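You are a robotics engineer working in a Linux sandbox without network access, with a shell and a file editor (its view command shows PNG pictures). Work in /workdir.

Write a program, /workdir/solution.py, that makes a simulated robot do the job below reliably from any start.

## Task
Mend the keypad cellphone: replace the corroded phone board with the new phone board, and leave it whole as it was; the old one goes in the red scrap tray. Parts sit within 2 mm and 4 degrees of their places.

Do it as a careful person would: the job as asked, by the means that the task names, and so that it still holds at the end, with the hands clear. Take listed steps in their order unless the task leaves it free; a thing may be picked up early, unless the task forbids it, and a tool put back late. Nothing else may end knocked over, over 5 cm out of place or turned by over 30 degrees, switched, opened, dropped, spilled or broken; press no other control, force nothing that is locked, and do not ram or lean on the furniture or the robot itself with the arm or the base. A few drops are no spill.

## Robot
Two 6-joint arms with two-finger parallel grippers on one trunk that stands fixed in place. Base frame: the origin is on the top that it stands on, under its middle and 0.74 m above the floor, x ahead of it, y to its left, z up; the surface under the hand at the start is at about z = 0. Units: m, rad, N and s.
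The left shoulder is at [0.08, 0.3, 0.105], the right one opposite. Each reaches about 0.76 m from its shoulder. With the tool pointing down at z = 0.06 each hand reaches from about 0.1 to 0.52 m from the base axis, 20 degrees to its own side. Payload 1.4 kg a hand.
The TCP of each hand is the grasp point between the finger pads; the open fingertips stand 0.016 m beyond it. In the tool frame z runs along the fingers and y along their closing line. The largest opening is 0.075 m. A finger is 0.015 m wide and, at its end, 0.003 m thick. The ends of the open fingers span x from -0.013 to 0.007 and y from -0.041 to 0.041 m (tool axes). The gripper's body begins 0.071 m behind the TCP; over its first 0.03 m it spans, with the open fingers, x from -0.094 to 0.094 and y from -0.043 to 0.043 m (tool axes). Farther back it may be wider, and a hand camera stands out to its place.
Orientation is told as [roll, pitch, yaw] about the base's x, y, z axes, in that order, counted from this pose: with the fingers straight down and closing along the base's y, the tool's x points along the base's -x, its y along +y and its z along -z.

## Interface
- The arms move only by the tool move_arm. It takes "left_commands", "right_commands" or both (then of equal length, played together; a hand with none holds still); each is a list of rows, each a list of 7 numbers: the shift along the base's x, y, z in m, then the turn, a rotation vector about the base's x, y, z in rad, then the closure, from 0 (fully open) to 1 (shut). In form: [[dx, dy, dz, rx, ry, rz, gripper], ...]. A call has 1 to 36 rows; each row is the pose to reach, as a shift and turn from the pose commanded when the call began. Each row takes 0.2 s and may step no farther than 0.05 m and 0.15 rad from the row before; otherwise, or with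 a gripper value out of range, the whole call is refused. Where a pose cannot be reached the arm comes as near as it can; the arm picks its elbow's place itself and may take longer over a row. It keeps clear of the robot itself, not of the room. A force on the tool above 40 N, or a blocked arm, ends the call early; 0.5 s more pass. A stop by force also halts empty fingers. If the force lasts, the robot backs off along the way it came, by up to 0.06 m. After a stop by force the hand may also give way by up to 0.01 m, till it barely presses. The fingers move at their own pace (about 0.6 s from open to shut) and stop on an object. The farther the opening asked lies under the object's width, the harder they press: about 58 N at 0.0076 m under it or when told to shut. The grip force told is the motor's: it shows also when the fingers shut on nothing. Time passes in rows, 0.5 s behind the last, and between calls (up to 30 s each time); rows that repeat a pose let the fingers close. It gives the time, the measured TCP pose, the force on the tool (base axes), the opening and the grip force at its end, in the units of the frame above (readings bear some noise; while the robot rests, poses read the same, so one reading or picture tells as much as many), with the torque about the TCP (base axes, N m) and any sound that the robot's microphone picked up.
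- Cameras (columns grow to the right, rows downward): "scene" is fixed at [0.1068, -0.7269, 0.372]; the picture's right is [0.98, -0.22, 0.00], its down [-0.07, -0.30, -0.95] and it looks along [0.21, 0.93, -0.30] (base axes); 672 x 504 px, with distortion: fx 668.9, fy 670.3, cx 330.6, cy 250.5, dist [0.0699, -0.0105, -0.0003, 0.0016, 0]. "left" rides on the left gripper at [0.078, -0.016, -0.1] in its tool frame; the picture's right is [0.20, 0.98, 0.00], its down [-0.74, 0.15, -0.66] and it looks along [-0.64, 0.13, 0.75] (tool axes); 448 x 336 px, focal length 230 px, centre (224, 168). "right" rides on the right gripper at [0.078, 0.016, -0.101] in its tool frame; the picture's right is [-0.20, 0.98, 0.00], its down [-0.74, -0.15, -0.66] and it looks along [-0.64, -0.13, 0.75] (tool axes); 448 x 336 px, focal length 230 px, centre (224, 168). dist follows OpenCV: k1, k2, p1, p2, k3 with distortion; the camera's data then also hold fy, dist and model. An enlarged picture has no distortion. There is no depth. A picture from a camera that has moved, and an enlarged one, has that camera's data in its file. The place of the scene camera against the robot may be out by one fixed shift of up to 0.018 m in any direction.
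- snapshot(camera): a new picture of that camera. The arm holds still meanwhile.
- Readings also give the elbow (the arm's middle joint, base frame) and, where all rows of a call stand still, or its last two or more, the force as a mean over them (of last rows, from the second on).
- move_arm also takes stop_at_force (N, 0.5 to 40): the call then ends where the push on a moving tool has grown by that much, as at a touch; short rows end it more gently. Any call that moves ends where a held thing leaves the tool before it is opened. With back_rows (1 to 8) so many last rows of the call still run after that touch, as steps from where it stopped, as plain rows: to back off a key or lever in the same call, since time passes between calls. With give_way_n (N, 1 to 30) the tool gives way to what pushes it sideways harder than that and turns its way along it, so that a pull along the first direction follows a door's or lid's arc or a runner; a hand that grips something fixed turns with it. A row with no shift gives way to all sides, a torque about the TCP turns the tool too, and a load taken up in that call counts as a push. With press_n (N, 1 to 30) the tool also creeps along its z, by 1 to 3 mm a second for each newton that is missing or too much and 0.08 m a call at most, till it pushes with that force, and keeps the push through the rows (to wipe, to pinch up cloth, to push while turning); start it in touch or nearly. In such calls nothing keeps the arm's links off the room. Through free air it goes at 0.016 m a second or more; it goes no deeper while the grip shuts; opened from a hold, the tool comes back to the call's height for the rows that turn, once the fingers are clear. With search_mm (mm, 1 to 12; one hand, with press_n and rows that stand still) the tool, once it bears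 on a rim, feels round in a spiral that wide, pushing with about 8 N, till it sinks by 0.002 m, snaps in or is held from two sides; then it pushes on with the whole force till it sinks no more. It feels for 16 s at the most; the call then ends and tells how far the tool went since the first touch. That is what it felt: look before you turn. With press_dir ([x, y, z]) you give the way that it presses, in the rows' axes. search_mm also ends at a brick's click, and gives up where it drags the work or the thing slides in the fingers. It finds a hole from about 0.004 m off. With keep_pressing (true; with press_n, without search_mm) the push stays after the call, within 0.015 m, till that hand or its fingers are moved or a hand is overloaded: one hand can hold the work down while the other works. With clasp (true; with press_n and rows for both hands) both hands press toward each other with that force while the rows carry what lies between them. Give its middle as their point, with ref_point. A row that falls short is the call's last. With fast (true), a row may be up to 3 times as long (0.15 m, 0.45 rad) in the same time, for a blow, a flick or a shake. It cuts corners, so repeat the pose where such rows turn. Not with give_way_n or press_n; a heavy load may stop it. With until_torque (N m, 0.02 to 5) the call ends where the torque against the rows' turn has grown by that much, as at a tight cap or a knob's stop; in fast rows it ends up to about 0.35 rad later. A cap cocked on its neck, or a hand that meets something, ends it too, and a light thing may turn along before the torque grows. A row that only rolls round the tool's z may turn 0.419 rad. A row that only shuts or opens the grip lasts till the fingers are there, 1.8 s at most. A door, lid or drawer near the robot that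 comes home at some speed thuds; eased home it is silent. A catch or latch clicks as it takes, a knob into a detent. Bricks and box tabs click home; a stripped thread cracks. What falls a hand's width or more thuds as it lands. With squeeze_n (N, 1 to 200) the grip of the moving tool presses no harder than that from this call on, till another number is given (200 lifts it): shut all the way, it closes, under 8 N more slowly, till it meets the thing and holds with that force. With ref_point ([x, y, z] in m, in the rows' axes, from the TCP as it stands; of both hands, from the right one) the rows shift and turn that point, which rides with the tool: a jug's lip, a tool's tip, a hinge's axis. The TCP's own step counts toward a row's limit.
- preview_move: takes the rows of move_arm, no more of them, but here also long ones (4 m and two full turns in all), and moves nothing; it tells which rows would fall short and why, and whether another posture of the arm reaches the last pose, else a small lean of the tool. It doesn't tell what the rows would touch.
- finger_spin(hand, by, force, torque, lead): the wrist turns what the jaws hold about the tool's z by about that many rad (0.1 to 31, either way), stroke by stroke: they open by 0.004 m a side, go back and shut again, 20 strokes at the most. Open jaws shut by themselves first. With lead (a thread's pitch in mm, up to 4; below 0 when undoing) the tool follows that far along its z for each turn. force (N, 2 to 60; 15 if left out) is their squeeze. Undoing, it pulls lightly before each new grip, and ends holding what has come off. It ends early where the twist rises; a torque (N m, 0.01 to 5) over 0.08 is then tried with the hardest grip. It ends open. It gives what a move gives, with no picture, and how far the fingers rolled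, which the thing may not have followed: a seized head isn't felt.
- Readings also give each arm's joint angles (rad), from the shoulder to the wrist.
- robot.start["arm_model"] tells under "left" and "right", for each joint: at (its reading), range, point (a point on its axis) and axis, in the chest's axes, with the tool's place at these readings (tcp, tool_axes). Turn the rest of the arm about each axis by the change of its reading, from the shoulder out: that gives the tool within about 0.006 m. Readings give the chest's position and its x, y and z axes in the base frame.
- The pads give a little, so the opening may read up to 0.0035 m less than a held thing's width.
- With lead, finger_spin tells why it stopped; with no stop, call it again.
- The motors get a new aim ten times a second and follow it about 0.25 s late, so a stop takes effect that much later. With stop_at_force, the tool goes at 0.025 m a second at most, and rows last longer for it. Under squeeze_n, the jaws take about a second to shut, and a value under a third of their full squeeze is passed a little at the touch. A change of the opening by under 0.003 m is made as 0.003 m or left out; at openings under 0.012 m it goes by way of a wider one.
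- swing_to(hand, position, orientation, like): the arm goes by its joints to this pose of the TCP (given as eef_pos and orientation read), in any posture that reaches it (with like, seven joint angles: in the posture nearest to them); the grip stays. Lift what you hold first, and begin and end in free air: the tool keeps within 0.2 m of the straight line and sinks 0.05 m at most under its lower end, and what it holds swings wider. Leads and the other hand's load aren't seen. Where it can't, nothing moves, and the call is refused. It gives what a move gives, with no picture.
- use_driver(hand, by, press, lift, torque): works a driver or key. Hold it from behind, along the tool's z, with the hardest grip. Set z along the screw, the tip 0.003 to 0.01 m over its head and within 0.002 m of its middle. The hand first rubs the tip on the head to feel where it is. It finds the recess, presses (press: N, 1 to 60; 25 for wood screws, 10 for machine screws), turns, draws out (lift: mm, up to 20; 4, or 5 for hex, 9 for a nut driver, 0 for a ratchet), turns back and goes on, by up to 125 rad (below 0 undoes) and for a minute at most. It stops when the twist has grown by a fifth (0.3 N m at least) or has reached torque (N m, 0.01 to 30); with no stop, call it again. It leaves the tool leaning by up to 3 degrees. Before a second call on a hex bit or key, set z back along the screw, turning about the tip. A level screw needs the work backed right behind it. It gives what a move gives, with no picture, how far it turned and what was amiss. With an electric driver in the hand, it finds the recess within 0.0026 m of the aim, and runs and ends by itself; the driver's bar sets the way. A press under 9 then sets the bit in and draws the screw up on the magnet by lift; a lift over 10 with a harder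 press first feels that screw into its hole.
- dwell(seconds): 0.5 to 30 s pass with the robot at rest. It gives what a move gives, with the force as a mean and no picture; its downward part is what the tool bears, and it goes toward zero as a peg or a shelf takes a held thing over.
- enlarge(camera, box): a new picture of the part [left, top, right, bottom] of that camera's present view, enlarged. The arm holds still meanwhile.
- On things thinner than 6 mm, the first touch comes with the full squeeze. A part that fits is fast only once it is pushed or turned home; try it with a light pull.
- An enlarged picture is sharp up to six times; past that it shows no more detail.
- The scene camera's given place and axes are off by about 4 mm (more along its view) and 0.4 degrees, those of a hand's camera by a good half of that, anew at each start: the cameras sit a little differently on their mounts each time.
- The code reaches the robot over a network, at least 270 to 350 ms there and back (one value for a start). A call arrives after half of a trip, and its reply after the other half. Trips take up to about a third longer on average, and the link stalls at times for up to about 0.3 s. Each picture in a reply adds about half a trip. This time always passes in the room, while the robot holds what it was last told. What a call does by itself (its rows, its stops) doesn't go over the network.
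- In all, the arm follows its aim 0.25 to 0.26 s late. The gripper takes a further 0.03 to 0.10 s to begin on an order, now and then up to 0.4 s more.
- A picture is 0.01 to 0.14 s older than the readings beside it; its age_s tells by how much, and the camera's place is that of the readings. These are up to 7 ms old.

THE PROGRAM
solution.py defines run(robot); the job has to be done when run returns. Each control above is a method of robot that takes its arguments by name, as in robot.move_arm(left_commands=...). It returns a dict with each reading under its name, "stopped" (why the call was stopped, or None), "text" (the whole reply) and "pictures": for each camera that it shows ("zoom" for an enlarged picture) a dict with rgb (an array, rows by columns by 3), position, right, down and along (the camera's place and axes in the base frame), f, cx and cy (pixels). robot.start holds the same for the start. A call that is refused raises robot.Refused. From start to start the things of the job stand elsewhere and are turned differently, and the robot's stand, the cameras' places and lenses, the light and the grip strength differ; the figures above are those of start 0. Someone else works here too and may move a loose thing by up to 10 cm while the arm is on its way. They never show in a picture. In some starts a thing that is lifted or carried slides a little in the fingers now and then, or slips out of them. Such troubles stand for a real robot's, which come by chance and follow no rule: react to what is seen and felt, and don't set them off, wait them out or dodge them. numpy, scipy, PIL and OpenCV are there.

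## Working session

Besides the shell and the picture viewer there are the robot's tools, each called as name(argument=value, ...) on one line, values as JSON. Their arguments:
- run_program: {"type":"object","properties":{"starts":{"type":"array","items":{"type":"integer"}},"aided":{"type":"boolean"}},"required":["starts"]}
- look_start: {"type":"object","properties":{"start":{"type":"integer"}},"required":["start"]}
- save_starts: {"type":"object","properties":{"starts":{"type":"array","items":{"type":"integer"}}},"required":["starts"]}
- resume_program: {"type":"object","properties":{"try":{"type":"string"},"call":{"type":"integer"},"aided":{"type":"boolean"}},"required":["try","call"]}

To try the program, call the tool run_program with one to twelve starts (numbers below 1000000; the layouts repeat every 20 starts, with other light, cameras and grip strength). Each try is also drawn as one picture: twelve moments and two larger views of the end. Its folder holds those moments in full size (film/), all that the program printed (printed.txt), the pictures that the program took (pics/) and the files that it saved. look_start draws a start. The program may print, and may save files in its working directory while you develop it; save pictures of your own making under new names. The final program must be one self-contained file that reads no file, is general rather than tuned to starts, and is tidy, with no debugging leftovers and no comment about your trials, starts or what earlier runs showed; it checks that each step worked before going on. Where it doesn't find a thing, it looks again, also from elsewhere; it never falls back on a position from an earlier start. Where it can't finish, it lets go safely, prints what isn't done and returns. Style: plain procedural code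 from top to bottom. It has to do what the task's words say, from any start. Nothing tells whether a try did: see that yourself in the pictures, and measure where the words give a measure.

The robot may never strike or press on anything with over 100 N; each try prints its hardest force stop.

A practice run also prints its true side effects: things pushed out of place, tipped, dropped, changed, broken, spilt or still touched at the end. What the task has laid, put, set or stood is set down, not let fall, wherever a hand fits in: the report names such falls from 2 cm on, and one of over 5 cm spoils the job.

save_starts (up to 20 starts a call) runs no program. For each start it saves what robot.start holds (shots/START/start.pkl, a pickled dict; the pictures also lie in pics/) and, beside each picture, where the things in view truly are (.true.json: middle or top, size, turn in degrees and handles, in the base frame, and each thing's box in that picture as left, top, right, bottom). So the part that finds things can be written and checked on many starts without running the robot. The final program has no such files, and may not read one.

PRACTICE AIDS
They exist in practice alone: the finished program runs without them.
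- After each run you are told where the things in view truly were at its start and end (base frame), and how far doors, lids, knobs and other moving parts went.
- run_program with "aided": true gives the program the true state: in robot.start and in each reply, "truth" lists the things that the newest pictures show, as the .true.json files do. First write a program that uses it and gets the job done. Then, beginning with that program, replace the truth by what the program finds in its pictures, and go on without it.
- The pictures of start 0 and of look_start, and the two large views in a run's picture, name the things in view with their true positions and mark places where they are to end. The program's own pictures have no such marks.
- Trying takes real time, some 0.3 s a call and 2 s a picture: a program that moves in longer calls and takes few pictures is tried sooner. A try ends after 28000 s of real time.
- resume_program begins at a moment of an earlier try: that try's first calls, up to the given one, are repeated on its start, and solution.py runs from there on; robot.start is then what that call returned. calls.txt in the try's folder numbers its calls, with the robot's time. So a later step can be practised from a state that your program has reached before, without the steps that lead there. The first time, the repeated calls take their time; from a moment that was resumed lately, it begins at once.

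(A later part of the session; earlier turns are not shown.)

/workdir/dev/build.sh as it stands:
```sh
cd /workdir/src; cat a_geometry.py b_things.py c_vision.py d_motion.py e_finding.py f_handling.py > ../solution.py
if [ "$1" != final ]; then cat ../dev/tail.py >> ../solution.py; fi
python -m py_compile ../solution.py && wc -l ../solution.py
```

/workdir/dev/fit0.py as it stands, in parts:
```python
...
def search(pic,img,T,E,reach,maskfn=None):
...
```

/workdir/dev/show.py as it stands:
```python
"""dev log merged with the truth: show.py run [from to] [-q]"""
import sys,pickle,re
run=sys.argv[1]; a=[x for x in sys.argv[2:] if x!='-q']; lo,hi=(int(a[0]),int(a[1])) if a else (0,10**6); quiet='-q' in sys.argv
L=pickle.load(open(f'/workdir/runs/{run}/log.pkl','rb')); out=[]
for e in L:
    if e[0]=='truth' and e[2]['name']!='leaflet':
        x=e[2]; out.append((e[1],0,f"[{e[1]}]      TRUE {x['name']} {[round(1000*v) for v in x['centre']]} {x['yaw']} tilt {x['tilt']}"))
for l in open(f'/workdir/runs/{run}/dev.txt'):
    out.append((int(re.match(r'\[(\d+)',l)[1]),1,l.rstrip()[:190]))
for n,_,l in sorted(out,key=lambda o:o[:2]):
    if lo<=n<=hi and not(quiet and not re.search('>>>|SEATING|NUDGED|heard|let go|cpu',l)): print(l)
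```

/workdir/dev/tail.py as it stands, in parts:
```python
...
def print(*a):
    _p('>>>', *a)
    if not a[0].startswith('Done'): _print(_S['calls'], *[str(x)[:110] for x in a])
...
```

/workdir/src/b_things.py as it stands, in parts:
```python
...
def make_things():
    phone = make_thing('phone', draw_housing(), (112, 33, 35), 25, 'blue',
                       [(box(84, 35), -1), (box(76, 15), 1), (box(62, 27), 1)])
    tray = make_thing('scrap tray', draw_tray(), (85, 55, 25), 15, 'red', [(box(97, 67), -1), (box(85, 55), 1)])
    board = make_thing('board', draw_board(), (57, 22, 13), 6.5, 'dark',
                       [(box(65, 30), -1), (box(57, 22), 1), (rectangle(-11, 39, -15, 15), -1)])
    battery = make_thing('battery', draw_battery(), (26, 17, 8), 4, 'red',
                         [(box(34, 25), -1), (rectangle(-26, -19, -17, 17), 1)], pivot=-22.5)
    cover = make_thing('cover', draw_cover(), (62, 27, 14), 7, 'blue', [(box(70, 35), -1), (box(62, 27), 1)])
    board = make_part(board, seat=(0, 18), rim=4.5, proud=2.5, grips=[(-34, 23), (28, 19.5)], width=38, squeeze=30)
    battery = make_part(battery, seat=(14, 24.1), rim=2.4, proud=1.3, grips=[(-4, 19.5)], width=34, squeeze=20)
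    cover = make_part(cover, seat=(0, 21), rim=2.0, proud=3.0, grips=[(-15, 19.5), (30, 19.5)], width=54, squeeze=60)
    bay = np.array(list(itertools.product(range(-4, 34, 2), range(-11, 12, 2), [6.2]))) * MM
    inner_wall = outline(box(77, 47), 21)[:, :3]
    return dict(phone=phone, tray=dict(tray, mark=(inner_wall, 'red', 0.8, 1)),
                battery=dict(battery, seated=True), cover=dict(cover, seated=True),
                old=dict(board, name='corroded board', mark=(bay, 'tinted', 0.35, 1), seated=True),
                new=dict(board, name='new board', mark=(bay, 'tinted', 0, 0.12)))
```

```bash
cd /workdir && sed -i "s/'red', 0.8, 1)/'red', 0.7, 1)/" src/b_things.py && sh dev/build.sh && cat > dev/sum.py <<'E'
"""one line per start: sum.py RUN"""
import sys,glob,re
for d in sorted(glob.glob(f'/workdir/runs/{sys.argv[1]}_*'),key=lambda d:int(d.split('start')[1])):
    t=open(d+'/dev.txt').read()
    print('==',d.split('/')[-1],t.strip().split('\n')[-1],'done',t.count('Done:'),'nudges',t.count('NUDGED'),'picks',t.count('PICKED'),'snap',t.count('snap\''))
    for l in t.split('\n'):
        if 'Setback' in l or 'Not done' in l or 'heard' in l and not re.search('pop|snap',l): print('    ',l[:130])
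E
python dev/sum.py 026 | head -5
```

```text
1293 ../solution.py
== 026_start22 [345 616s] cpu 63 real 512 done 8 nudges 0 picks 7 snap 1
     [117 240s] >>> Setback: the corroded board is not where it was.
== 026_start27 [341 616s] cpu 69 real 524 done 8 nudges 0 picks 8 snap 1
     [96 197s] >>> Setback: the scrap tray stands elsewhere.
     [229 440s] >>> Setback: the left arm was stopped (stopped in row 6 (left hand): the held thing left the tool; the commanded pose i
```

run_program(starts=[40,41,42,43,44,45,46,47,48,49,50,51], aided=true)

```text
start 40: the program ran to its end; ended at 504 s after 273 calls; force stops 0; side effects: none; picture: runs/027_start40/film.png
truly, at the start (base frame, m): new phone board middle [0.285, 0.206, 0.007], turned 59.0 degrees; blue back cover middle [0.375, 0.03, 0.028], turned -90.0 degrees; scrap top [0.264, -0.092, 0.004], turned -95.0 degrees; red scrap tray middle [0.264, -0.092, 0.013], turned -95.0 degrees; leaflet middle [0.612, 0.045, 0.133], turned -87.0 degrees
truly, at the end (base frame, m): blue back cover middle [0.375, 0.03, 0.028], turned -90.0 degrees; corroded phone board middle [0.265, -0.095, 0.011], turned -95.0 degrees; scrap top [0.264, -0.092, 0.004], turned -95.0 degrees

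start 41: the program ran to its end; ended at 436 s after 236 calls; force stops 0; side effects: none; picture: runs/027_start41/film.png
truly, at the start (base frame, m): new phone board middle [0.245, 0.451, 0.007], turned 40.0 degrees; blue back cover middle [0.375, 0.23, 0.028], turned -90.0 degrees; scrap top [0.324, 0.042, 0.004], turned -101.0 degrees; leaflet middle [0.607, 0.268, 0.133], turned -93.0 degrees; red scrap tray middle [0.324, 0.042, 0.013], turned -101.0 degrees
truly, at the end (base frame, m): blue back cover middle [0.375, 0.23, 0.028], turned -90.0 degrees; corroded phone board middle [0.317, 0.036, 0.011], turned -101.0 degrees; scrap top [0.324, 0.042, 0.004], turned -101.0 degrees; silver battery middle [0.32, -0.88, 0.005], turned -90.0 degrees

start 42: the program ran to its end; ended at 590 s after 325 calls; force stops 0; side effects: none; picture: runs/027_start42/film.png
truly, at the start (base frame, m): new phone board middle [0.318, 0.179, 0.007], turned -8.0 degrees; blue back cover middle [0.375, -0.02, 0.028], turned -90.0 degrees; scrap top [0.388, -0.221, 0.004], turned -99.0 degrees; red scrap tray middle [0.388, -0.221, 0.013], turned -99.0 degrees; leaflet middle [0.608, -0.164, 0.133], turned -93.0 degrees
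truly, at the end (base frame, m): blue back cover middle [0.375, -0.02, 0.028], turned -90.0 degrees; corroded phone board middle [0.392, -0.228, 0.011], turned -99.0 degrees; scrap top [0.388, -0.221, 0.004], turned -99.0 degrees; red scrap tray middle [0.388, -0.221, 0.013], turned -99.0 degrees
116 Setback: the corroded board is not where it was.

start 43: the program ran to its end; ended at 375 s after 242 calls; force stops 0; side effects: none; picture: runs/027_start43/film.png
truly, at the start (base frame, m): new phone board middle [0.352, 0.289, 0.007], turned -114.0 degrees; blue back cover middle [0.375, 0.08, 0.028], turned -90.0 degrees; scrap top [0.254, -0.14, 0.004], turned -95.0 degrees; red scrap tray middle [0.254, -0.14, 0.013], turned -95.0 degrees; leaflet middle [0.585, 0.026, 0.133], turned -87.0 degrees
truly, at the end (base frame, m): new phone board middle [0.375, 0.079, 0.025], turned -90.0 degrees; white battery middle [0.178, 0.313, 0.004], turned -86.0 degrees; blue back cover middle [0.241, 0.166, 0.007], turned -91.0 degrees; corroded phone board middle [0.254, -0.144, 0.011], turned -95.0 degrees; scrap top [0.254, -0.14, 0.004], turned -95.0 degrees; red scrap tray middle [0.254, -0.14, 0.013], turned -95.0 degrees
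166 Setback: the battery is not where it was.
179 Setback: the battery lies out of reach.
189 Setback: the battery lies out of reach.
199 Setback: the battery lies out of reach.
209 Setback: the battery lies out of reach.
219 Setback: the battery lies out of reach.
229 Setback: the battery lies out of reach.
239 Setback: the battery lies out of reach.
242 Not done: put the battery in; put the cover on; press the cover home

start 44: the program ran to its end; ended at 672 s after 390 calls; force stops 0; side effects: none; picture: runs/027_start44/film.png
truly, at the start (base frame, m): new phone board middle [0.458, 0.208, 0.007], turned -72.0 degrees; blue back cover middle [0.375, 0.08, 0.028], turned -90.0 degrees; scrap top [0.281, -0.175, 0.004], turned -65.0 degrees; red scrap tray middle [0.281, -0.175, 0.013], turned -65.0 degrees; leaflet middle [0.624, 0.06, 0.133], turned -90.0 degrees
truly, at the end (base frame, m): blue back cover middle [0.375, 0.08, 0.028], turned -90.0 degrees; corroded phone board middle [0.282, -0.179, 0.011], turned -65.0 degrees; scrap top [0.281, -0.175, 0.004], turned -65.0 degrees; red scrap tray middle [0.281, -0.175, 0.013], turned -65.0 degrees
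202 Setback: the fingers do not get round the new board.

start 45: the program ran to its end; ended at 661 s after 356 calls; force stops 0; side effects: none; picture: runs/027_start45/film.png
truly, at the start (base frame, m): new phone board middle [0.219, 0.069, 0.007], turned -112.0 degrees; blue back cover middle [0.375, 0.08, 0.028], turned -90.0 degrees; red scrap tray middle [0.344, -0.132, 0.013], turned -67.0 degrees; leaflet middle [0.58, 0.052, 0.133], turned -86.0 degrees
truly, at the end (base frame, m): blue back cover middle [0.375, 0.08, 0.028], turned -90.0 degrees; corroded phone board middle [0.345, -0.135, 0.011], turned -66.0 degrees; scrap top [0.344, -0.132, 0.004], turned -67.0 degrees
73 Setback: the left arm was stopped (stopped in row 10 (left hand): the held thing left the tool; the commanded 
80 Setback: the battery lies elsewhere.
131 Setback: the scrap tray stands elsewhere.
154 Setback: the corroded board is not where it was.

start 46: the program ran to its end; ended at 556 s after 299 calls; force stops 0; side effects: none; picture: runs/027_start46/film.png
truly, at the start (base frame, m): new phone board middle [0.338, 0.173, 0.007], turned -110.0 degrees; blue back cover middle [0.375, -0.02, 0.028], turned -90.0 degrees; scrap top [0.315, -0.221, 0.004], turned -93.0 degrees; red scrap tray middle [0.315, -0.221, 0.013], turned -93.0 degrees; leaflet middle [0.589, -0.021, 0.133], turned -81.0 degrees
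truly, at the end (base frame, m): blue back cover middle [0.375, -0.02, 0.028], turned -90.0 degrees; corroded phone board middle [0.313, -0.225, 0.011], turned -94.0 degrees; scrap top [0.315, -0.221, 0.004], turned -93.0 degrees; red scrap tray middle [0.315, -0.221, 0.013], turned -93.0 degrees

start 47: the program ran to its end; ended at 560 s after 301 calls; force stops 0; side effects: none; picture: runs/027_start47/film.png
truly, at the start (base frame, m): new phone board middle [0.164, 0.22, 0.007], turned 3.0 degrees; blue back cover middle [0.325, 0.18, 0.028], turned -90.0 degrees; scrap top [0.363, -0.11, 0.004], turned -70.0 degrees; red scrap tray middle [0.363, -0.11, 0.013], turned -70.0 degrees; leaflet middle [0.572, 0.105, 0.133], turned -90.0 degrees
truly, at the end (base frame, m): blue back cover middle [0.325, 0.18, 0.028], turned -90.0 degrees; corroded phone board middle [0.362, -0.108, 0.011], turned -70.0 degrees; scrap top [0.363, -0.11, 0.004], turned -70.0 degrees; silver battery middle [0.27, -0.93, 0.005], turned -90.0 degrees
96 Setback: the scrap tray stands elsewhere.

start 48: the program ran to its end; ended at 493 s after 278 calls; force stops 0; side effects: none; picture: runs/027_start48/film.png
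truly, at the start (base frame, m): new phone board middle [0.385, 0.203, 0.007], turned -13.0 degrees; blue back cover middle [0.325, 0.08, 0.028], turned -90.0 degrees; scrap top [0.334, -0.162, 0.004], turned -115.0 degrees; red scrap tray middle [0.334, -0.162, 0.013], turned -115.0 degrees; leaflet middle [0.562, 0.086, 0.133], turned -90.0 degrees
truly, at the end (base frame, m): blue back cover middle [0.325, 0.08, 0.028], turned -90.0 degrees; corroded phone board middle [0.336, -0.162, 0.011], turned -115.0 degrees; scrap top [0.334, -0.162, 0.004], turned -115.0 degrees; red scrap tray middle [0.334, -0.162, 0.013], turned -115.0 degrees

start 49: the program ran to its end; ended at 427 s after 231 calls; force stops 0; side effects: none; picture: runs/027_start49/film.png
truly, at the start (base frame, m): blue back cover middle [0.275, 0.08, 0.028], turned -90.0 degrees; scrap top [0.252, -0.135, 0.004], turned -110.0 degrees; red scrap tray middle [0.252, -0.135, 0.013], turned -110.0 degrees; leaflet middle [0.471, -0.026, 0.133], turned -88.0 degrees
truly, at the end (base frame, m): blue back cover middle [0.275, 0.08, 0.028], turned -90.0 degrees; corroded phone board middle [0.248, -0.136, 0.011], turned -110.0 degrees; scrap top [0.252, -0.135, 0.004], turned -110.0 degrees; red scrap tray middle [0.252, -0.135, 0.013], turned -110.0 degrees

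start 50: the program ran to its end; ended at 712 s after 398 calls; force stops 0; side effects: none; picture: runs/027_start50/film.png
truly, at the start (base frame, m): new phone board middle [0.192, 0.173, 0.007], turned 102.0 degrees; blue back cover middle [0.375, -0.02, 0.028], turned -90.0 degrees; scrap top [0.444, -0.309, 0.004], turned -97.0 degrees; red scrap tray middle [0.444, -0.309, 0.013], turned -97.0 degrees; leaflet middle [0.56, 0.076, 0.133], turned -102.0 degrees
truly, at the end (base frame, m): blue back cover middle [0.375, -0.02, 0.028], turned -90.0 degrees; corroded phone board middle [0.438, -0.299, 0.011], turned -93.0 degrees; scrap top [0.444, -0.309, 0.004], turned -97.0 degrees; red scrap tray middle [0.444, -0.309, 0.013], turned -97.0 degrees
141 Setback: the new board is not where it was.
232 Setback: the new board cannot be gripped the right way.

start 51: the program ran to its end; ended at 564 s after 307 calls; force stops 0; side effects: none; picture: runs/027_start51/film.png
truly, at the start (base frame, m): new phone board middle [0.242, 0.236, 0.007], turned 6.0 degrees; blue back cover middle [0.375, 0.08, 0.028], turned -90.0 degrees; red scrap tray middle [0.292, -0.183, 0.013], turned -113.0 degrees; leaflet middle [0.592, 0.136, 0.133], turned -94.0 degrees
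truly, at the end (base frame, m): blue back cover middle [0.375, 0.08, 0.028], turned -90.0 degrees; corroded phone board middle [0.294, -0.184, 0.011], turned -112.0 degrees; red scrap tray middle [0.292, -0.183, 0.013], turned -113.0 degrees
```

```bash
cd /workdir && python dev/sum.py 027; python dev/show.py 027_start43 40 85 | grep -E "TRUE|free|PICK|>>>"; python dev/show.py 027_start43 160 190
```

```text
== 027_start40 [273 504s] cpu 59 real 565 done 8 nudges 0 picks 6 snap 1
== 027_start41 [236 436s] cpu 58 real 496 done 8 nudges 0 picks 6 snap 1
== 027_start42 [325 590s] cpu 65 real 606 done 8 nudges 0 picks 7 snap 1
     [116 247s] >>> Setback: the corroded board is not where it was.
== 027_start43 [242 375s] cpu 59 real 436 done 5 nudges 0 picks 4 snap 0
     [166 310s] >>> Setback: the battery is not where it was.
     [179 326s] >>> Setback: the battery lies out of reach.
     [189 332s] >>> Setback: the battery lies out of reach.
     [199 339s] >>> Setback: the battery lies out of reach.
     [209 346s] >>> Setback: the battery lies out of reach.
     [219 353s] >>> Setback: the battery lies out of reach.
     [229 360s] >>> Setback: the battery lies out of reach.
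     [239 366s] >>> Setback: the battery lies out of reach.
     [242 375s] >>> Not done: put the battery in; put the cover on; press the cover home
== 027_start44 [390 671s] cpu 71 real 675 done 8 nudges 0 picks 8 snap 1
     [202 389s] >>> Setback: the fingers do not get round the new board.
== 027_start45 [356 660s] cpu 70 real 669 done 8 nudges 0 picks 8 snap 1
     [73 168s] >>> Setback: the left arm was stopped (stopped in row 10 (left hand): the held thing left the tool; the commanded pose i
     [80 176s] >>> Setback: the battery lies elsewhere.
     [131 264s] >>> Setback: the scrap tray stands elsewhere.
     [154 314s] >>> Setback: the corroded board is not where it was.
== 027_start46 [299 556s] cpu 63 real 594 done 8 nudges 0 picks 7 snap 1
== 027_start47 [301 560s] cpu 70 real 593 done 8 nudges 0 picks 8 snap 1
     [96 206s] >>> Setback: the scrap tray stands elsewhere.
== 027_start48 [278 492s] cpu 61 real 536 done 8 nudges 0 picks 7 snap 1
== 027_start49 [231 427s] cpu 63 real 508 done 8 nudges 0 picks 6 snap 1
== 027_start50 [398 712s] cpu 82 real 709 done 8 nudges 0 picks 10 snap 1
     [141 293s] >>> Setback: the new board is not where it was.
     [232 457s] >>> Setback: the new board cannot be gripped the right way.
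== 027_start51 [307 564s] cpu 63 real 604 done 8 nudges 0 picks 7 snap 1
[49 116s] PICKED left cover hold 0 [0.3 0.  0.7 0.  3.9 0. ] 0.0532
[49 116s]   free spot [240. 160.] -90
[51]      TRUE white battery [375, 66, 28] -90.0 tilt 0
[51]      TRUE blue back cover [242, 165, 63] -91.0 tilt 1
[51]      TRUE corroded phone board [375, 80, 25] -90.0 tilt 0
[58]      TRUE blue back cover [241, 166, 7] -91.0 tilt 0
[58 132s] >>> Done: take the cover off
[72 156s] PICKED left battery hold 0 [-0.2  0.   0.4  0.  11.1  0. ] 0.033
[72 156s]   free spot [260. 360.] -90
[74]      TRUE white battery [263, 358, 64] -91.0 tilt 2
[83]      TRUE white battery [266, 357, 4] -89.0 tilt 0
[83 176s] >>> Done: take the battery out
[161 300s]   preview every row is in reach
[163 304s]     spot battery share 1.00 score 120 at [265.3 358.8  -1.1] -88 tilt 0.012
[163 304s]   look left battery [265.8 359.8   0. ] -88.0 skew [12.  17.4 -0.2]
[165 310s]       settle 2.7 0.6 [ 0.3 -0.3  0.4] [ 0.7 -4.1  4.3]
[166]      TRUE white battery [178, 313, 4] -86.0 tilt 0
[166 310s]     fit318 share 0.00 n 0 score -53 d [0. 0. 0. 0. 0. 0.]
[166 310s] >>> Setback: the battery is not where it was.
[173 326s]     spot battery share 0.99 score 115 at [173.1 316.5  -5. ] -84 tilt 0.035
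[174 326s]   preview left hand would fall short: row 10, 11 (row 10: the arm would meet the robot's body; short by 0.007 m and 3.386 rad; no clear posture reaches the last
[175 326s]   preview left hand would fall short: row 10, 11 (row 10: the arm would meet the robot's body; short by 0.004 m and 0.0 rad; no clear posture reaches the last p
[176 326s]   preview left hand would fall short: row 10, 11 (row 10: the arm would meet the robot's body; short by 0.006 m and 0.157 rad; no clear posture reaches the last
[177 326s]   preview left hand would fall short: row 10, 11 (row 10: the arm would meet the robot's body; short by 0.006 m and 0.017 rad; no clear posture reaches the last
[178 326s]   preview left hand would fall short: row 10, 11 (row 10: the arm would meet the robot's body; short by 0.006 m and 3.456 rad; no clear posture reaches the last
[179 326s]   preview left hand would fall short: row 11 (row 11: the arm would meet the robot's body; short by 0.075 m and 0.0 rad; no clear posture reaches the last pose
[179 326s] >>> Setback: the battery lies out of reach.
[183 332s]     spot battery share 0.98 score 119 at [172.6 316.2  -4.9] -84 tilt 0.048
[184 332s]   preview left hand would fall short: row 10, 11 (row 10: the arm would meet the robot's body; short by 0.004 m and 0.105 rad; no clear posture reaches the last
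[185 332s]   preview left hand would fall short: row 10, 11 (row 10: the arm would meet the robot's body; short by 0.004 m and 0.0 rad; no clear posture reaches the last p
[186 332s]   preview left hand would fall short: row 10, 11 (row 10: the arm would meet the robot's body; short by 0.006 m and 0.14 rad; no clear posture reaches the last
[187 332s]   preview left hand would fall short: row 10, 11 (row 10: the arm would meet the robot's body; short by 0.005 m and 0.0 rad; no clear posture reaches the last p
[188 332s]   preview left hand would fall short: row 10, 11 (row 10: the arm would meet the robot's body; short by 0.006 m and 3.456 rad; no clear posture reaches the last
[189 332s]   preview left hand would fall short: row 11 (row 11: the arm would meet the robot's body; short by 0.075 m and 0.0 rad; no clear posture reaches the last pose
[189 332s] >>> Setback: the battery lies out of reach.
```

View /workdir/runs/027_start43/film.png

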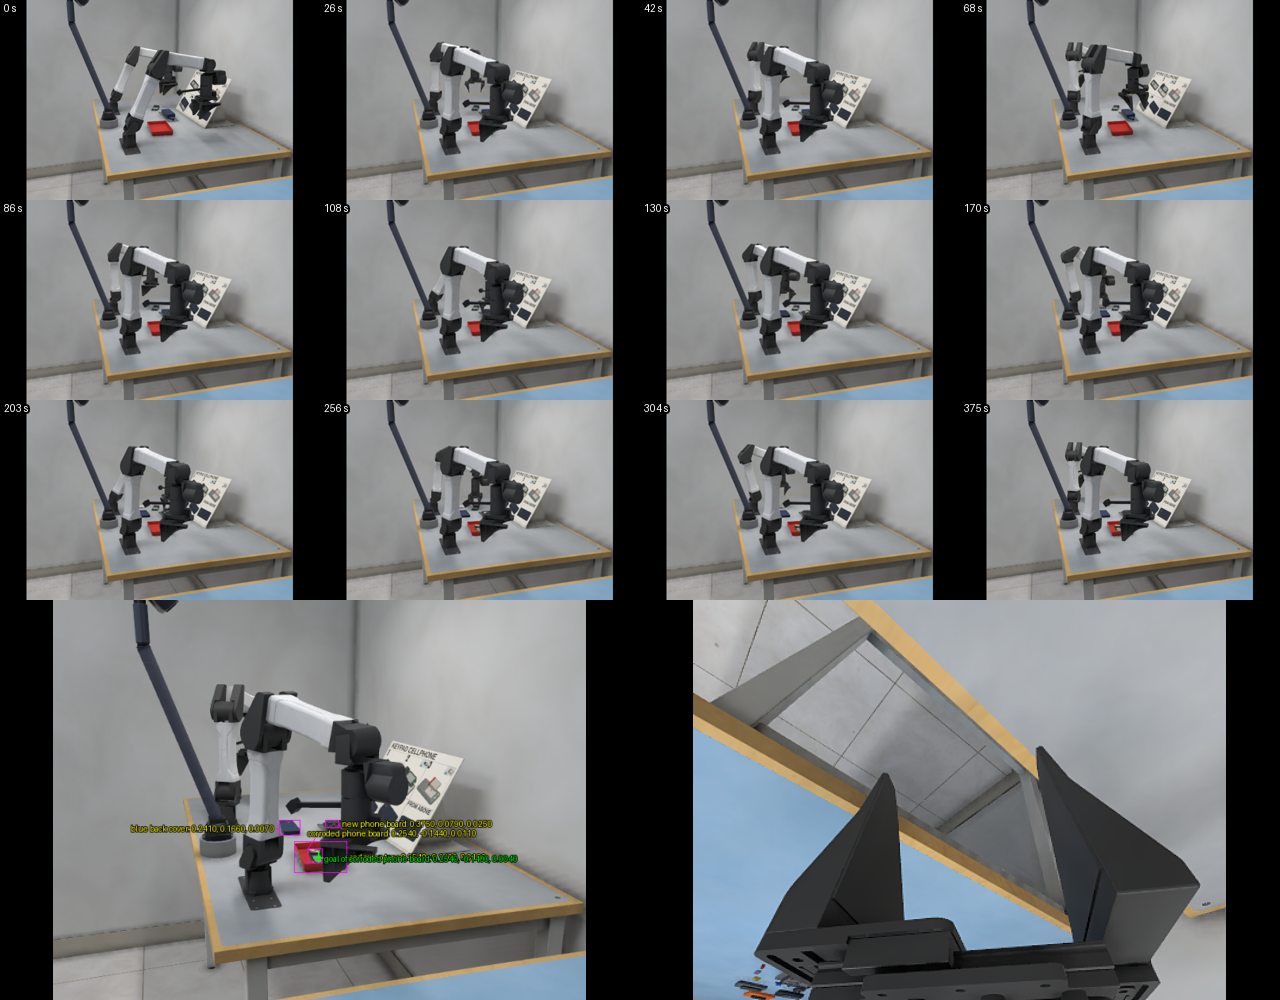

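```bash
cd /workdir && python dev/show.py 027_start44 135 262 | grep -v "fit[0-9]"; 
```

```text
[136]      TRUE corroded phone board [278, -178, 65] -66.0 tilt 2
[136 275s]   in hand [-0.6 -0.1 -3.6 -0.  58.4 -2.5] w 0.0372
[140 283s]       settle 2.9 2.9 3.5 2.9 [0.3 0.9 2.7] [-6.2 12.2 -0.6]
[141 286s]   let go corroded board [ 290.2 -189.5   -1.8] F [-2.  -0.9  1.8]
[145]      TRUE corroded phone board [282, -179, 11] -65.0 tilt 0
[145 292s]     spot corroded board share 0.85 score 194 at [ 287.9 -191.3   -4.8] -63 tilt 0.028
[145 292s]   look right corroded board [ 288.2 -188.5    4. ] -63.2 skew [ 10.7 -73.9   0.8]
[146 292s]     spot scrap tray share 0.98 score 158 at [ 287.7 -182.4   -4.5] 118 tilt 0.017
[146 292s]   look right scrap tray [ 289.4 -183.     0. ] 117.5 skew [ -2.1 -84.7   5.2]
[146 292s] >>> Done: put the corroded board in the scrap tray
[149 303s]   preview every row is in reach
[152 311s]     spot new board share 0.77 score 177 at [456.5 209.5  -2.9] -70 tilt 0.011
[152 311s]   look left new board [456.5 208.5   0. ] -69.7 skew [-13.   -0.5  -1.8]
[154 319s]       settle 4.2 0.9 [-0.3  0.7 -0.4] [ 6.6 -5.4  3.3]
[155 319s]   look left new board [456.9 208.4   0. ] -69.6 skew [-7.6  5.4 -1.2]
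[157 324s]       settle 3.5 0.7 [ 0.4  0.4 -0.4] [ 2.  -4.1  0.6]
[158 324s]   look left new board [456.9 208.5  -0. ] -69.6 skew [-5.   6.3 -0.8]
[163 332s]       settle 1.2 1.3 1.2 1.3 1.2 0.8 [-0.2 -0.4 -0.7] [  2.8 -10.3  -1.2]
[168 340s] PICKED left new board hold 0 [-0.1  0.   0.8  0.  -0.4  0. ] 0.0372
[170]      TRUE new phone board [371, 78, 56] -91.0 tilt 5
[170 342s]   in hand [-1.5 -0.1 -1.7  3.5 82.7  0.7] w 0.0372
[170 342s]   error [  0.1  -4.2  32.7  -4.3  84.6 -14.3] F [ 0.3 -1.2 -0.9]
[172 347s]       settle 3.0 1.1 [-0.9  0.1  0.6] [-5.3  1.4  1. ]
[173]      TRUE new phone board [375, 80, 36] -90.0 tilt 0
[173 347s]   in hand [-1.5 -0.2 -1.7  2.6 81.8  0.4] w 0.0372
[173 347s]   error [-0.9 -0.6 13.1  1.4  4.9 -2.9] F [-1.8  0.1  0.4]
[175 351s]       settle 5.7 0.8 0.4 [-0.1  0.1 -0.4] [-9.8 -5.4 -1.1]
[176]      TRUE new phone board [375, 79, 31] -90.0 tilt 0
[176 351s]   in hand [-1.6 -0.2 -1.6  3.9 82.5  1.1] w 0.0372
[176 351s]   error [-0.3  0.1  7.2 -4.9 10.2  2.7] F [ 0.4 -0.8 -0.9]
[179 356s]       settle 1.2 0.7 0.5 0.3 [0.1 0.2 0.2] [-6.  -9.1 -0. ]
[180]      TRUE new phone board [375, 78, 30] -90.0 tilt 0
[180 356s]   in hand [-1.4 -0.2 -1.8  1.9 82.3  0.3] w 0.0372
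[180 356s]   error [ 0.6 -0.2  6.2 -9.6  6.9 -2.3] F [ 0.2 -0.6  1. ]
[184 363s]       settle 3.6 3.1 3.1 3.2 3.3 [-0.1 -1.8  2.8] [-1.1  3.6  1.6]
[188 369s]       settle 5.8 5.4 4.7 4.6 4.9 [-0.8 -2.1  4.3] [-3.4  0.5  2.1]
[188 369s]   let go new board [ 2.  -0.9  4.3 -8.9 10.3 -4.4] F [0.3 0.4 0.9]
[190]      TRUE new phone board [376, 78, 27] -90.0 tilt 2
[190 371s] SEATING new board [  1.1   0.4   2.9 -15.6 -33.4  -0.4]
[202 389s]       settle 0.9 1.2 0.5 0.1 0.2 0.2 0.5 0.1 0.1 0.1 0.0 0.4 0.6 [ 0.   0.6 -0.2] [ 82. -16.  -6.]
[202 389s] >>> Setback: the fingers do not get round the new board.
[206 393s]   preview every row is in reach
[208 395s]     spot new board share 0.78 score 155 at [375.1  81.   22.1] -87 tilt 0.052
[208 395s]   look left new board [375.1  81.   22.1] -87.4 skew [ 1.1 10.5 -0.9]
[210 402s]       settle 3.1 1.8 [0.2 0.  1.8] [ 0.1  1.  -1.9]
[211 402s]   look left new board [374.1  78.   21.4] -87.9 skew [ 1.1 10.5 -0.9]
[214 408s]       settle 2.0 1.6 1.2 [1.  0.3 0.6] [ 7.5 -5.5 -4.4]
[215 408s]   look left new board [374.9  78.5  21.2] -87.8 skew [ 1.1 10.5 -0.9]
[216 410s]       settle 1.9 0.8 [-0.1  0.2 -0.8] [  0.9 -13.3  -2.6]
[221 418s] PICKED left new board hold 0 [0.5 0.  0.7 0.  0.8 0. ] 0.0372
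[223]      TRUE new phone board [375, 79, 59] -90.0 tilt 1
[223 420s]   in hand [-0.1 -0.   0.8  2.7  2.5  2. ] w 0.0372
[223 420s]   error [-0.5 -0.3 36.3 -1.7 -6.2 -2.7] F [ 0.4 -0.6 -0.5]
[227 427s]       settle 2.5 2.5 2.0 1.1 [0.2 0.2 1.1] [11.2 -6.4 -0.8]
[228]      TRUE new phone board [374, 78, 37] -90.0 tilt 1
[228 427s]   in hand [-0.1 -0.1  0.8  2.5  1.9  1.5] w 0.0372
[228 427s]   error [ 0.9 -0.7 13.5 -6.4 -9.7 -1.7] F [ 0.6 -1.4  0.6]
[234 437s]       settle 6.1 1.2 1.2 1.0 0.7 0.5 0.4 [-0.2  0.1  0.3] [ -4.  -10.2  -1.8]
[235]      TRUE new phone board [375, 80, 31] -90.0 tilt 1
[235 437s]   in hand [-0.  -0.   0.7  3.   2.6  1.3] w 0.0372
[235 437s]   error [ -0.5   0.    7.5 -11.6   4.6  -0. ] F [ 0.4 -0.4  0.5]
[238 442s]       settle 1.6 1.6 0.6 0.3 [ 0.   0.3 -0. ] [ -5.1 -13.9  -2. ]
[239]      TRUE new phone board [375, 79, 30] -90.0 tilt 0
[239 442s]   in hand [ 0.  -0.   0.7  2.8  2.7  1.3] w 0.0372
[239 442s]   error [ -0.2   0.1   6.2 -13.9   6.2   2.4] F [-0.3 -0.5 -0.2]
[243 449s]       settle 3.5 1.4 1.2 0.9 1.1 [-0.8 -0.4 -0.7] [-6.8 -6.1  0.4]
[247 455s]       settle 2.2 1.3 1.3 1.2 1.1 [ 0.2 -0.   1.1] [-5.2 -6.8  0.6]
[247 455s]   let go new board [  0.1   0.2   1.1 -20.5  11.7   1.8] F [ 0.1 -0.9  0.7]
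[249]      TRUE new phone board [375, 79, 25] -90.0 tilt 0
[249 456s] SEATING new board [ -0.3   0.2   0.8 -12.    2.9   2.7]
[249 456s] >>> Done: put the new board in
[251 460s]   preview every row is in reach
[253 463s]     spot battery share 1.00 score 113 at [258.1 181.9  -0.9] -90 tilt 0.03
[253 463s]   look left battery [260.3 183.6   0. ] -90.5 skew [27.5 -3.3  0.5]
[255 468s]       settle 2.4 0.5 [0.  0.4 0.3] [-4.3 -4.7  4.5]
[256 468s]   look left battery [257.6 180.9   0. ] -90.3 skew [ 7.8  1.  -0.1]
[258 473s]       settle 2.1 0.8 [-0.3  0.5  0.5] [-0.6 -6.6  3.7]
[259 473s]   look left battery [256.9 180.3   0. ] -90.3 skew [10.1  3.9  0. ]
```

```bash
cd /workdir && python dev/show.py 027_start50 133 285 | grep -E "TRUE|free|PICK|>>>|preview|let go"; python dev/show.py 027_start45 120 160 | grep -E "TRUE|free|PICK|>>>|preview|let go|tray"; python dev/show.py 027_start47 90 120 | grep -E "TRUE|free|PICK|>>>|preview|let go|tray"
```

```text
[133 272s] >>> Done: put the corroded board in the scrap tray
[136 282s]   preview every row is in reach
[141]      TRUE new phone board [108, 119, 7] 99.0 tilt 0
[141 293s] >>> Setback: the new board is not where it was.
[151 315s]   preview every row is in reach
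[173 355s] PICKED left new board hold 1 [-0.8  0.  -0.1  0.  10.4  0. ] 0.0371
[173 355s]   free spot [220. 160.] -120
[176]      TRUE new phone board [221, 163, 67] -118.0 tilt 3
[179 370s]   let go new board [219.4 160.5  -3. ] F [-2.8 -0.3  5.9]
[183]      TRUE new phone board [221, 163, 7] -117.0 tilt 0
[184 376s]   preview left hand would fall short: row 10, 11 (row 10: joint 6 at its end (1 is at the shoulder); short by 0.007 m and 2.513 rad; another posture of the arm
[185 376s]   preview every row is in reach
[201 404s] PICKED left new board hold 1 [-0.1  0.  -0.4  0.  -5.8  0. ] 0.0371
[201 404s]   free spot [220. 160.] -120
[203]      TRUE new phone board [221, 163, 59] -117.0 tilt 0
[205 412s]   let go new board [219.1 160.1  -0.5] F [-1.1 -1.2  8.8]
[209]      TRUE new phone board [221, 163, 7] -118.0 tilt 0
[210 419s]   preview left hand would fall short: row 10, 11 (row 10: joint 6 at its end (1 is at the shoulder); short by 0.007 m and 2.513 rad; another posture of the arm
[211 419s]   preview every row is in reach
[224 443s] PICKED left new board hold 1 [-0.6  0.  -0.1  0.   1.1  0. ] 0.0371
[224 443s]   free spot [220. 160.] -120
[226]      TRUE new phone board [220, 163, 58] -117.0 tilt 0
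[228 451s]   let go new board [219.2 160.   -0.2] F [ 0.2 -1.9  8.9]
[232]      TRUE new phone board [221, 163, 7] -118.0 tilt 0
[232 457s] >>> Setback: the new board cannot be gripped the right way.
[235 461s]   preview every row is in reach
[250 489s] PICKED left new board hold 0 [-0.2  0.  -0.1  0.   5.2  0. ] 0.0371
[252]      TRUE new phone board [376, -20, 62] -90.0 tilt 1
[254]      TRUE new phone board [375, -19, 36] -90.0 tilt 1
[259]      TRUE new phone board [375, -21, 31] -90.0 tilt 1
[264]      TRUE new phone board [376, -20, 30] -90.0 tilt 1
[270]      TRUE new phone board [373, -22, 30] -90.0 tilt 0
[274]      TRUE new phone board [376, -20, 30] -90.0 tilt 1
[282 535s]   let go new board [ -0.4   0.2   1.3 -12.7  11.4  -0.8] F [-0.2  0.3 -0.2]
[284]      TRUE new phone board [375, -21, 25] -90.0 tilt 0
[284 536s] >>> Done: put the new board in
[129 261s] PICKED left corroded board hold 0 [-0.6  0.   0.8  0.   4.7  0. ] 0.0373
[131]      TRUE corroded phone board [338, -121, 58] -70.0 tilt 6
[131 264s]     spot scrap tray share 0.99 score 126 at [ 341.3 -138.     2.2] -65 tilt 0.008
[131 264s] >>> Setback: the scrap tray stands elsewhere.
[133 268s]   free spot [ 200. -160.] -60
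[135]      TRUE corroded phone board [204, -159, 58] -63.0 tilt 1
[138 280s]   let go corroded board [ 199.5 -160.1    8. ] F [ 1.4 -3.   4.8]
[142]      TRUE corroded phone board [206, -155, 7] -63.0 tilt 0
[146 297s]   preview every row is in reach
[154]      TRUE corroded phone board [204, -84, 7] -63.0 tilt 0
[154 314s] >>> Setback: the corroded board is not where it was.
[94 202s] PICKED left corroded board hold 0 [-0.1  0.  -0.2  0.   4.2  0. ] 0.037
[96]      TRUE corroded phone board [361, -96, 60] -68.0 tilt 5
[96 206s]     spot scrap tray share 0.96 score 115 at [ 362.  -125.8    3.2] 109 tilt 0.013
[96 206s] >>> Setback: the scrap tray stands elsewhere.
[98 210s]   free spot [200.   0.] -150
[100]      TRUE corroded phone board [205, 6, 59] -148.0 tilt 1
[103 222s]   let go corroded board [199.3   1.1   2.9] F [ 1.2 -1.7 10.2]
[107]      TRUE corroded phone board [205, 7, 7] -149.0 tilt 0
[110 238s]   preview every row is in reach
```

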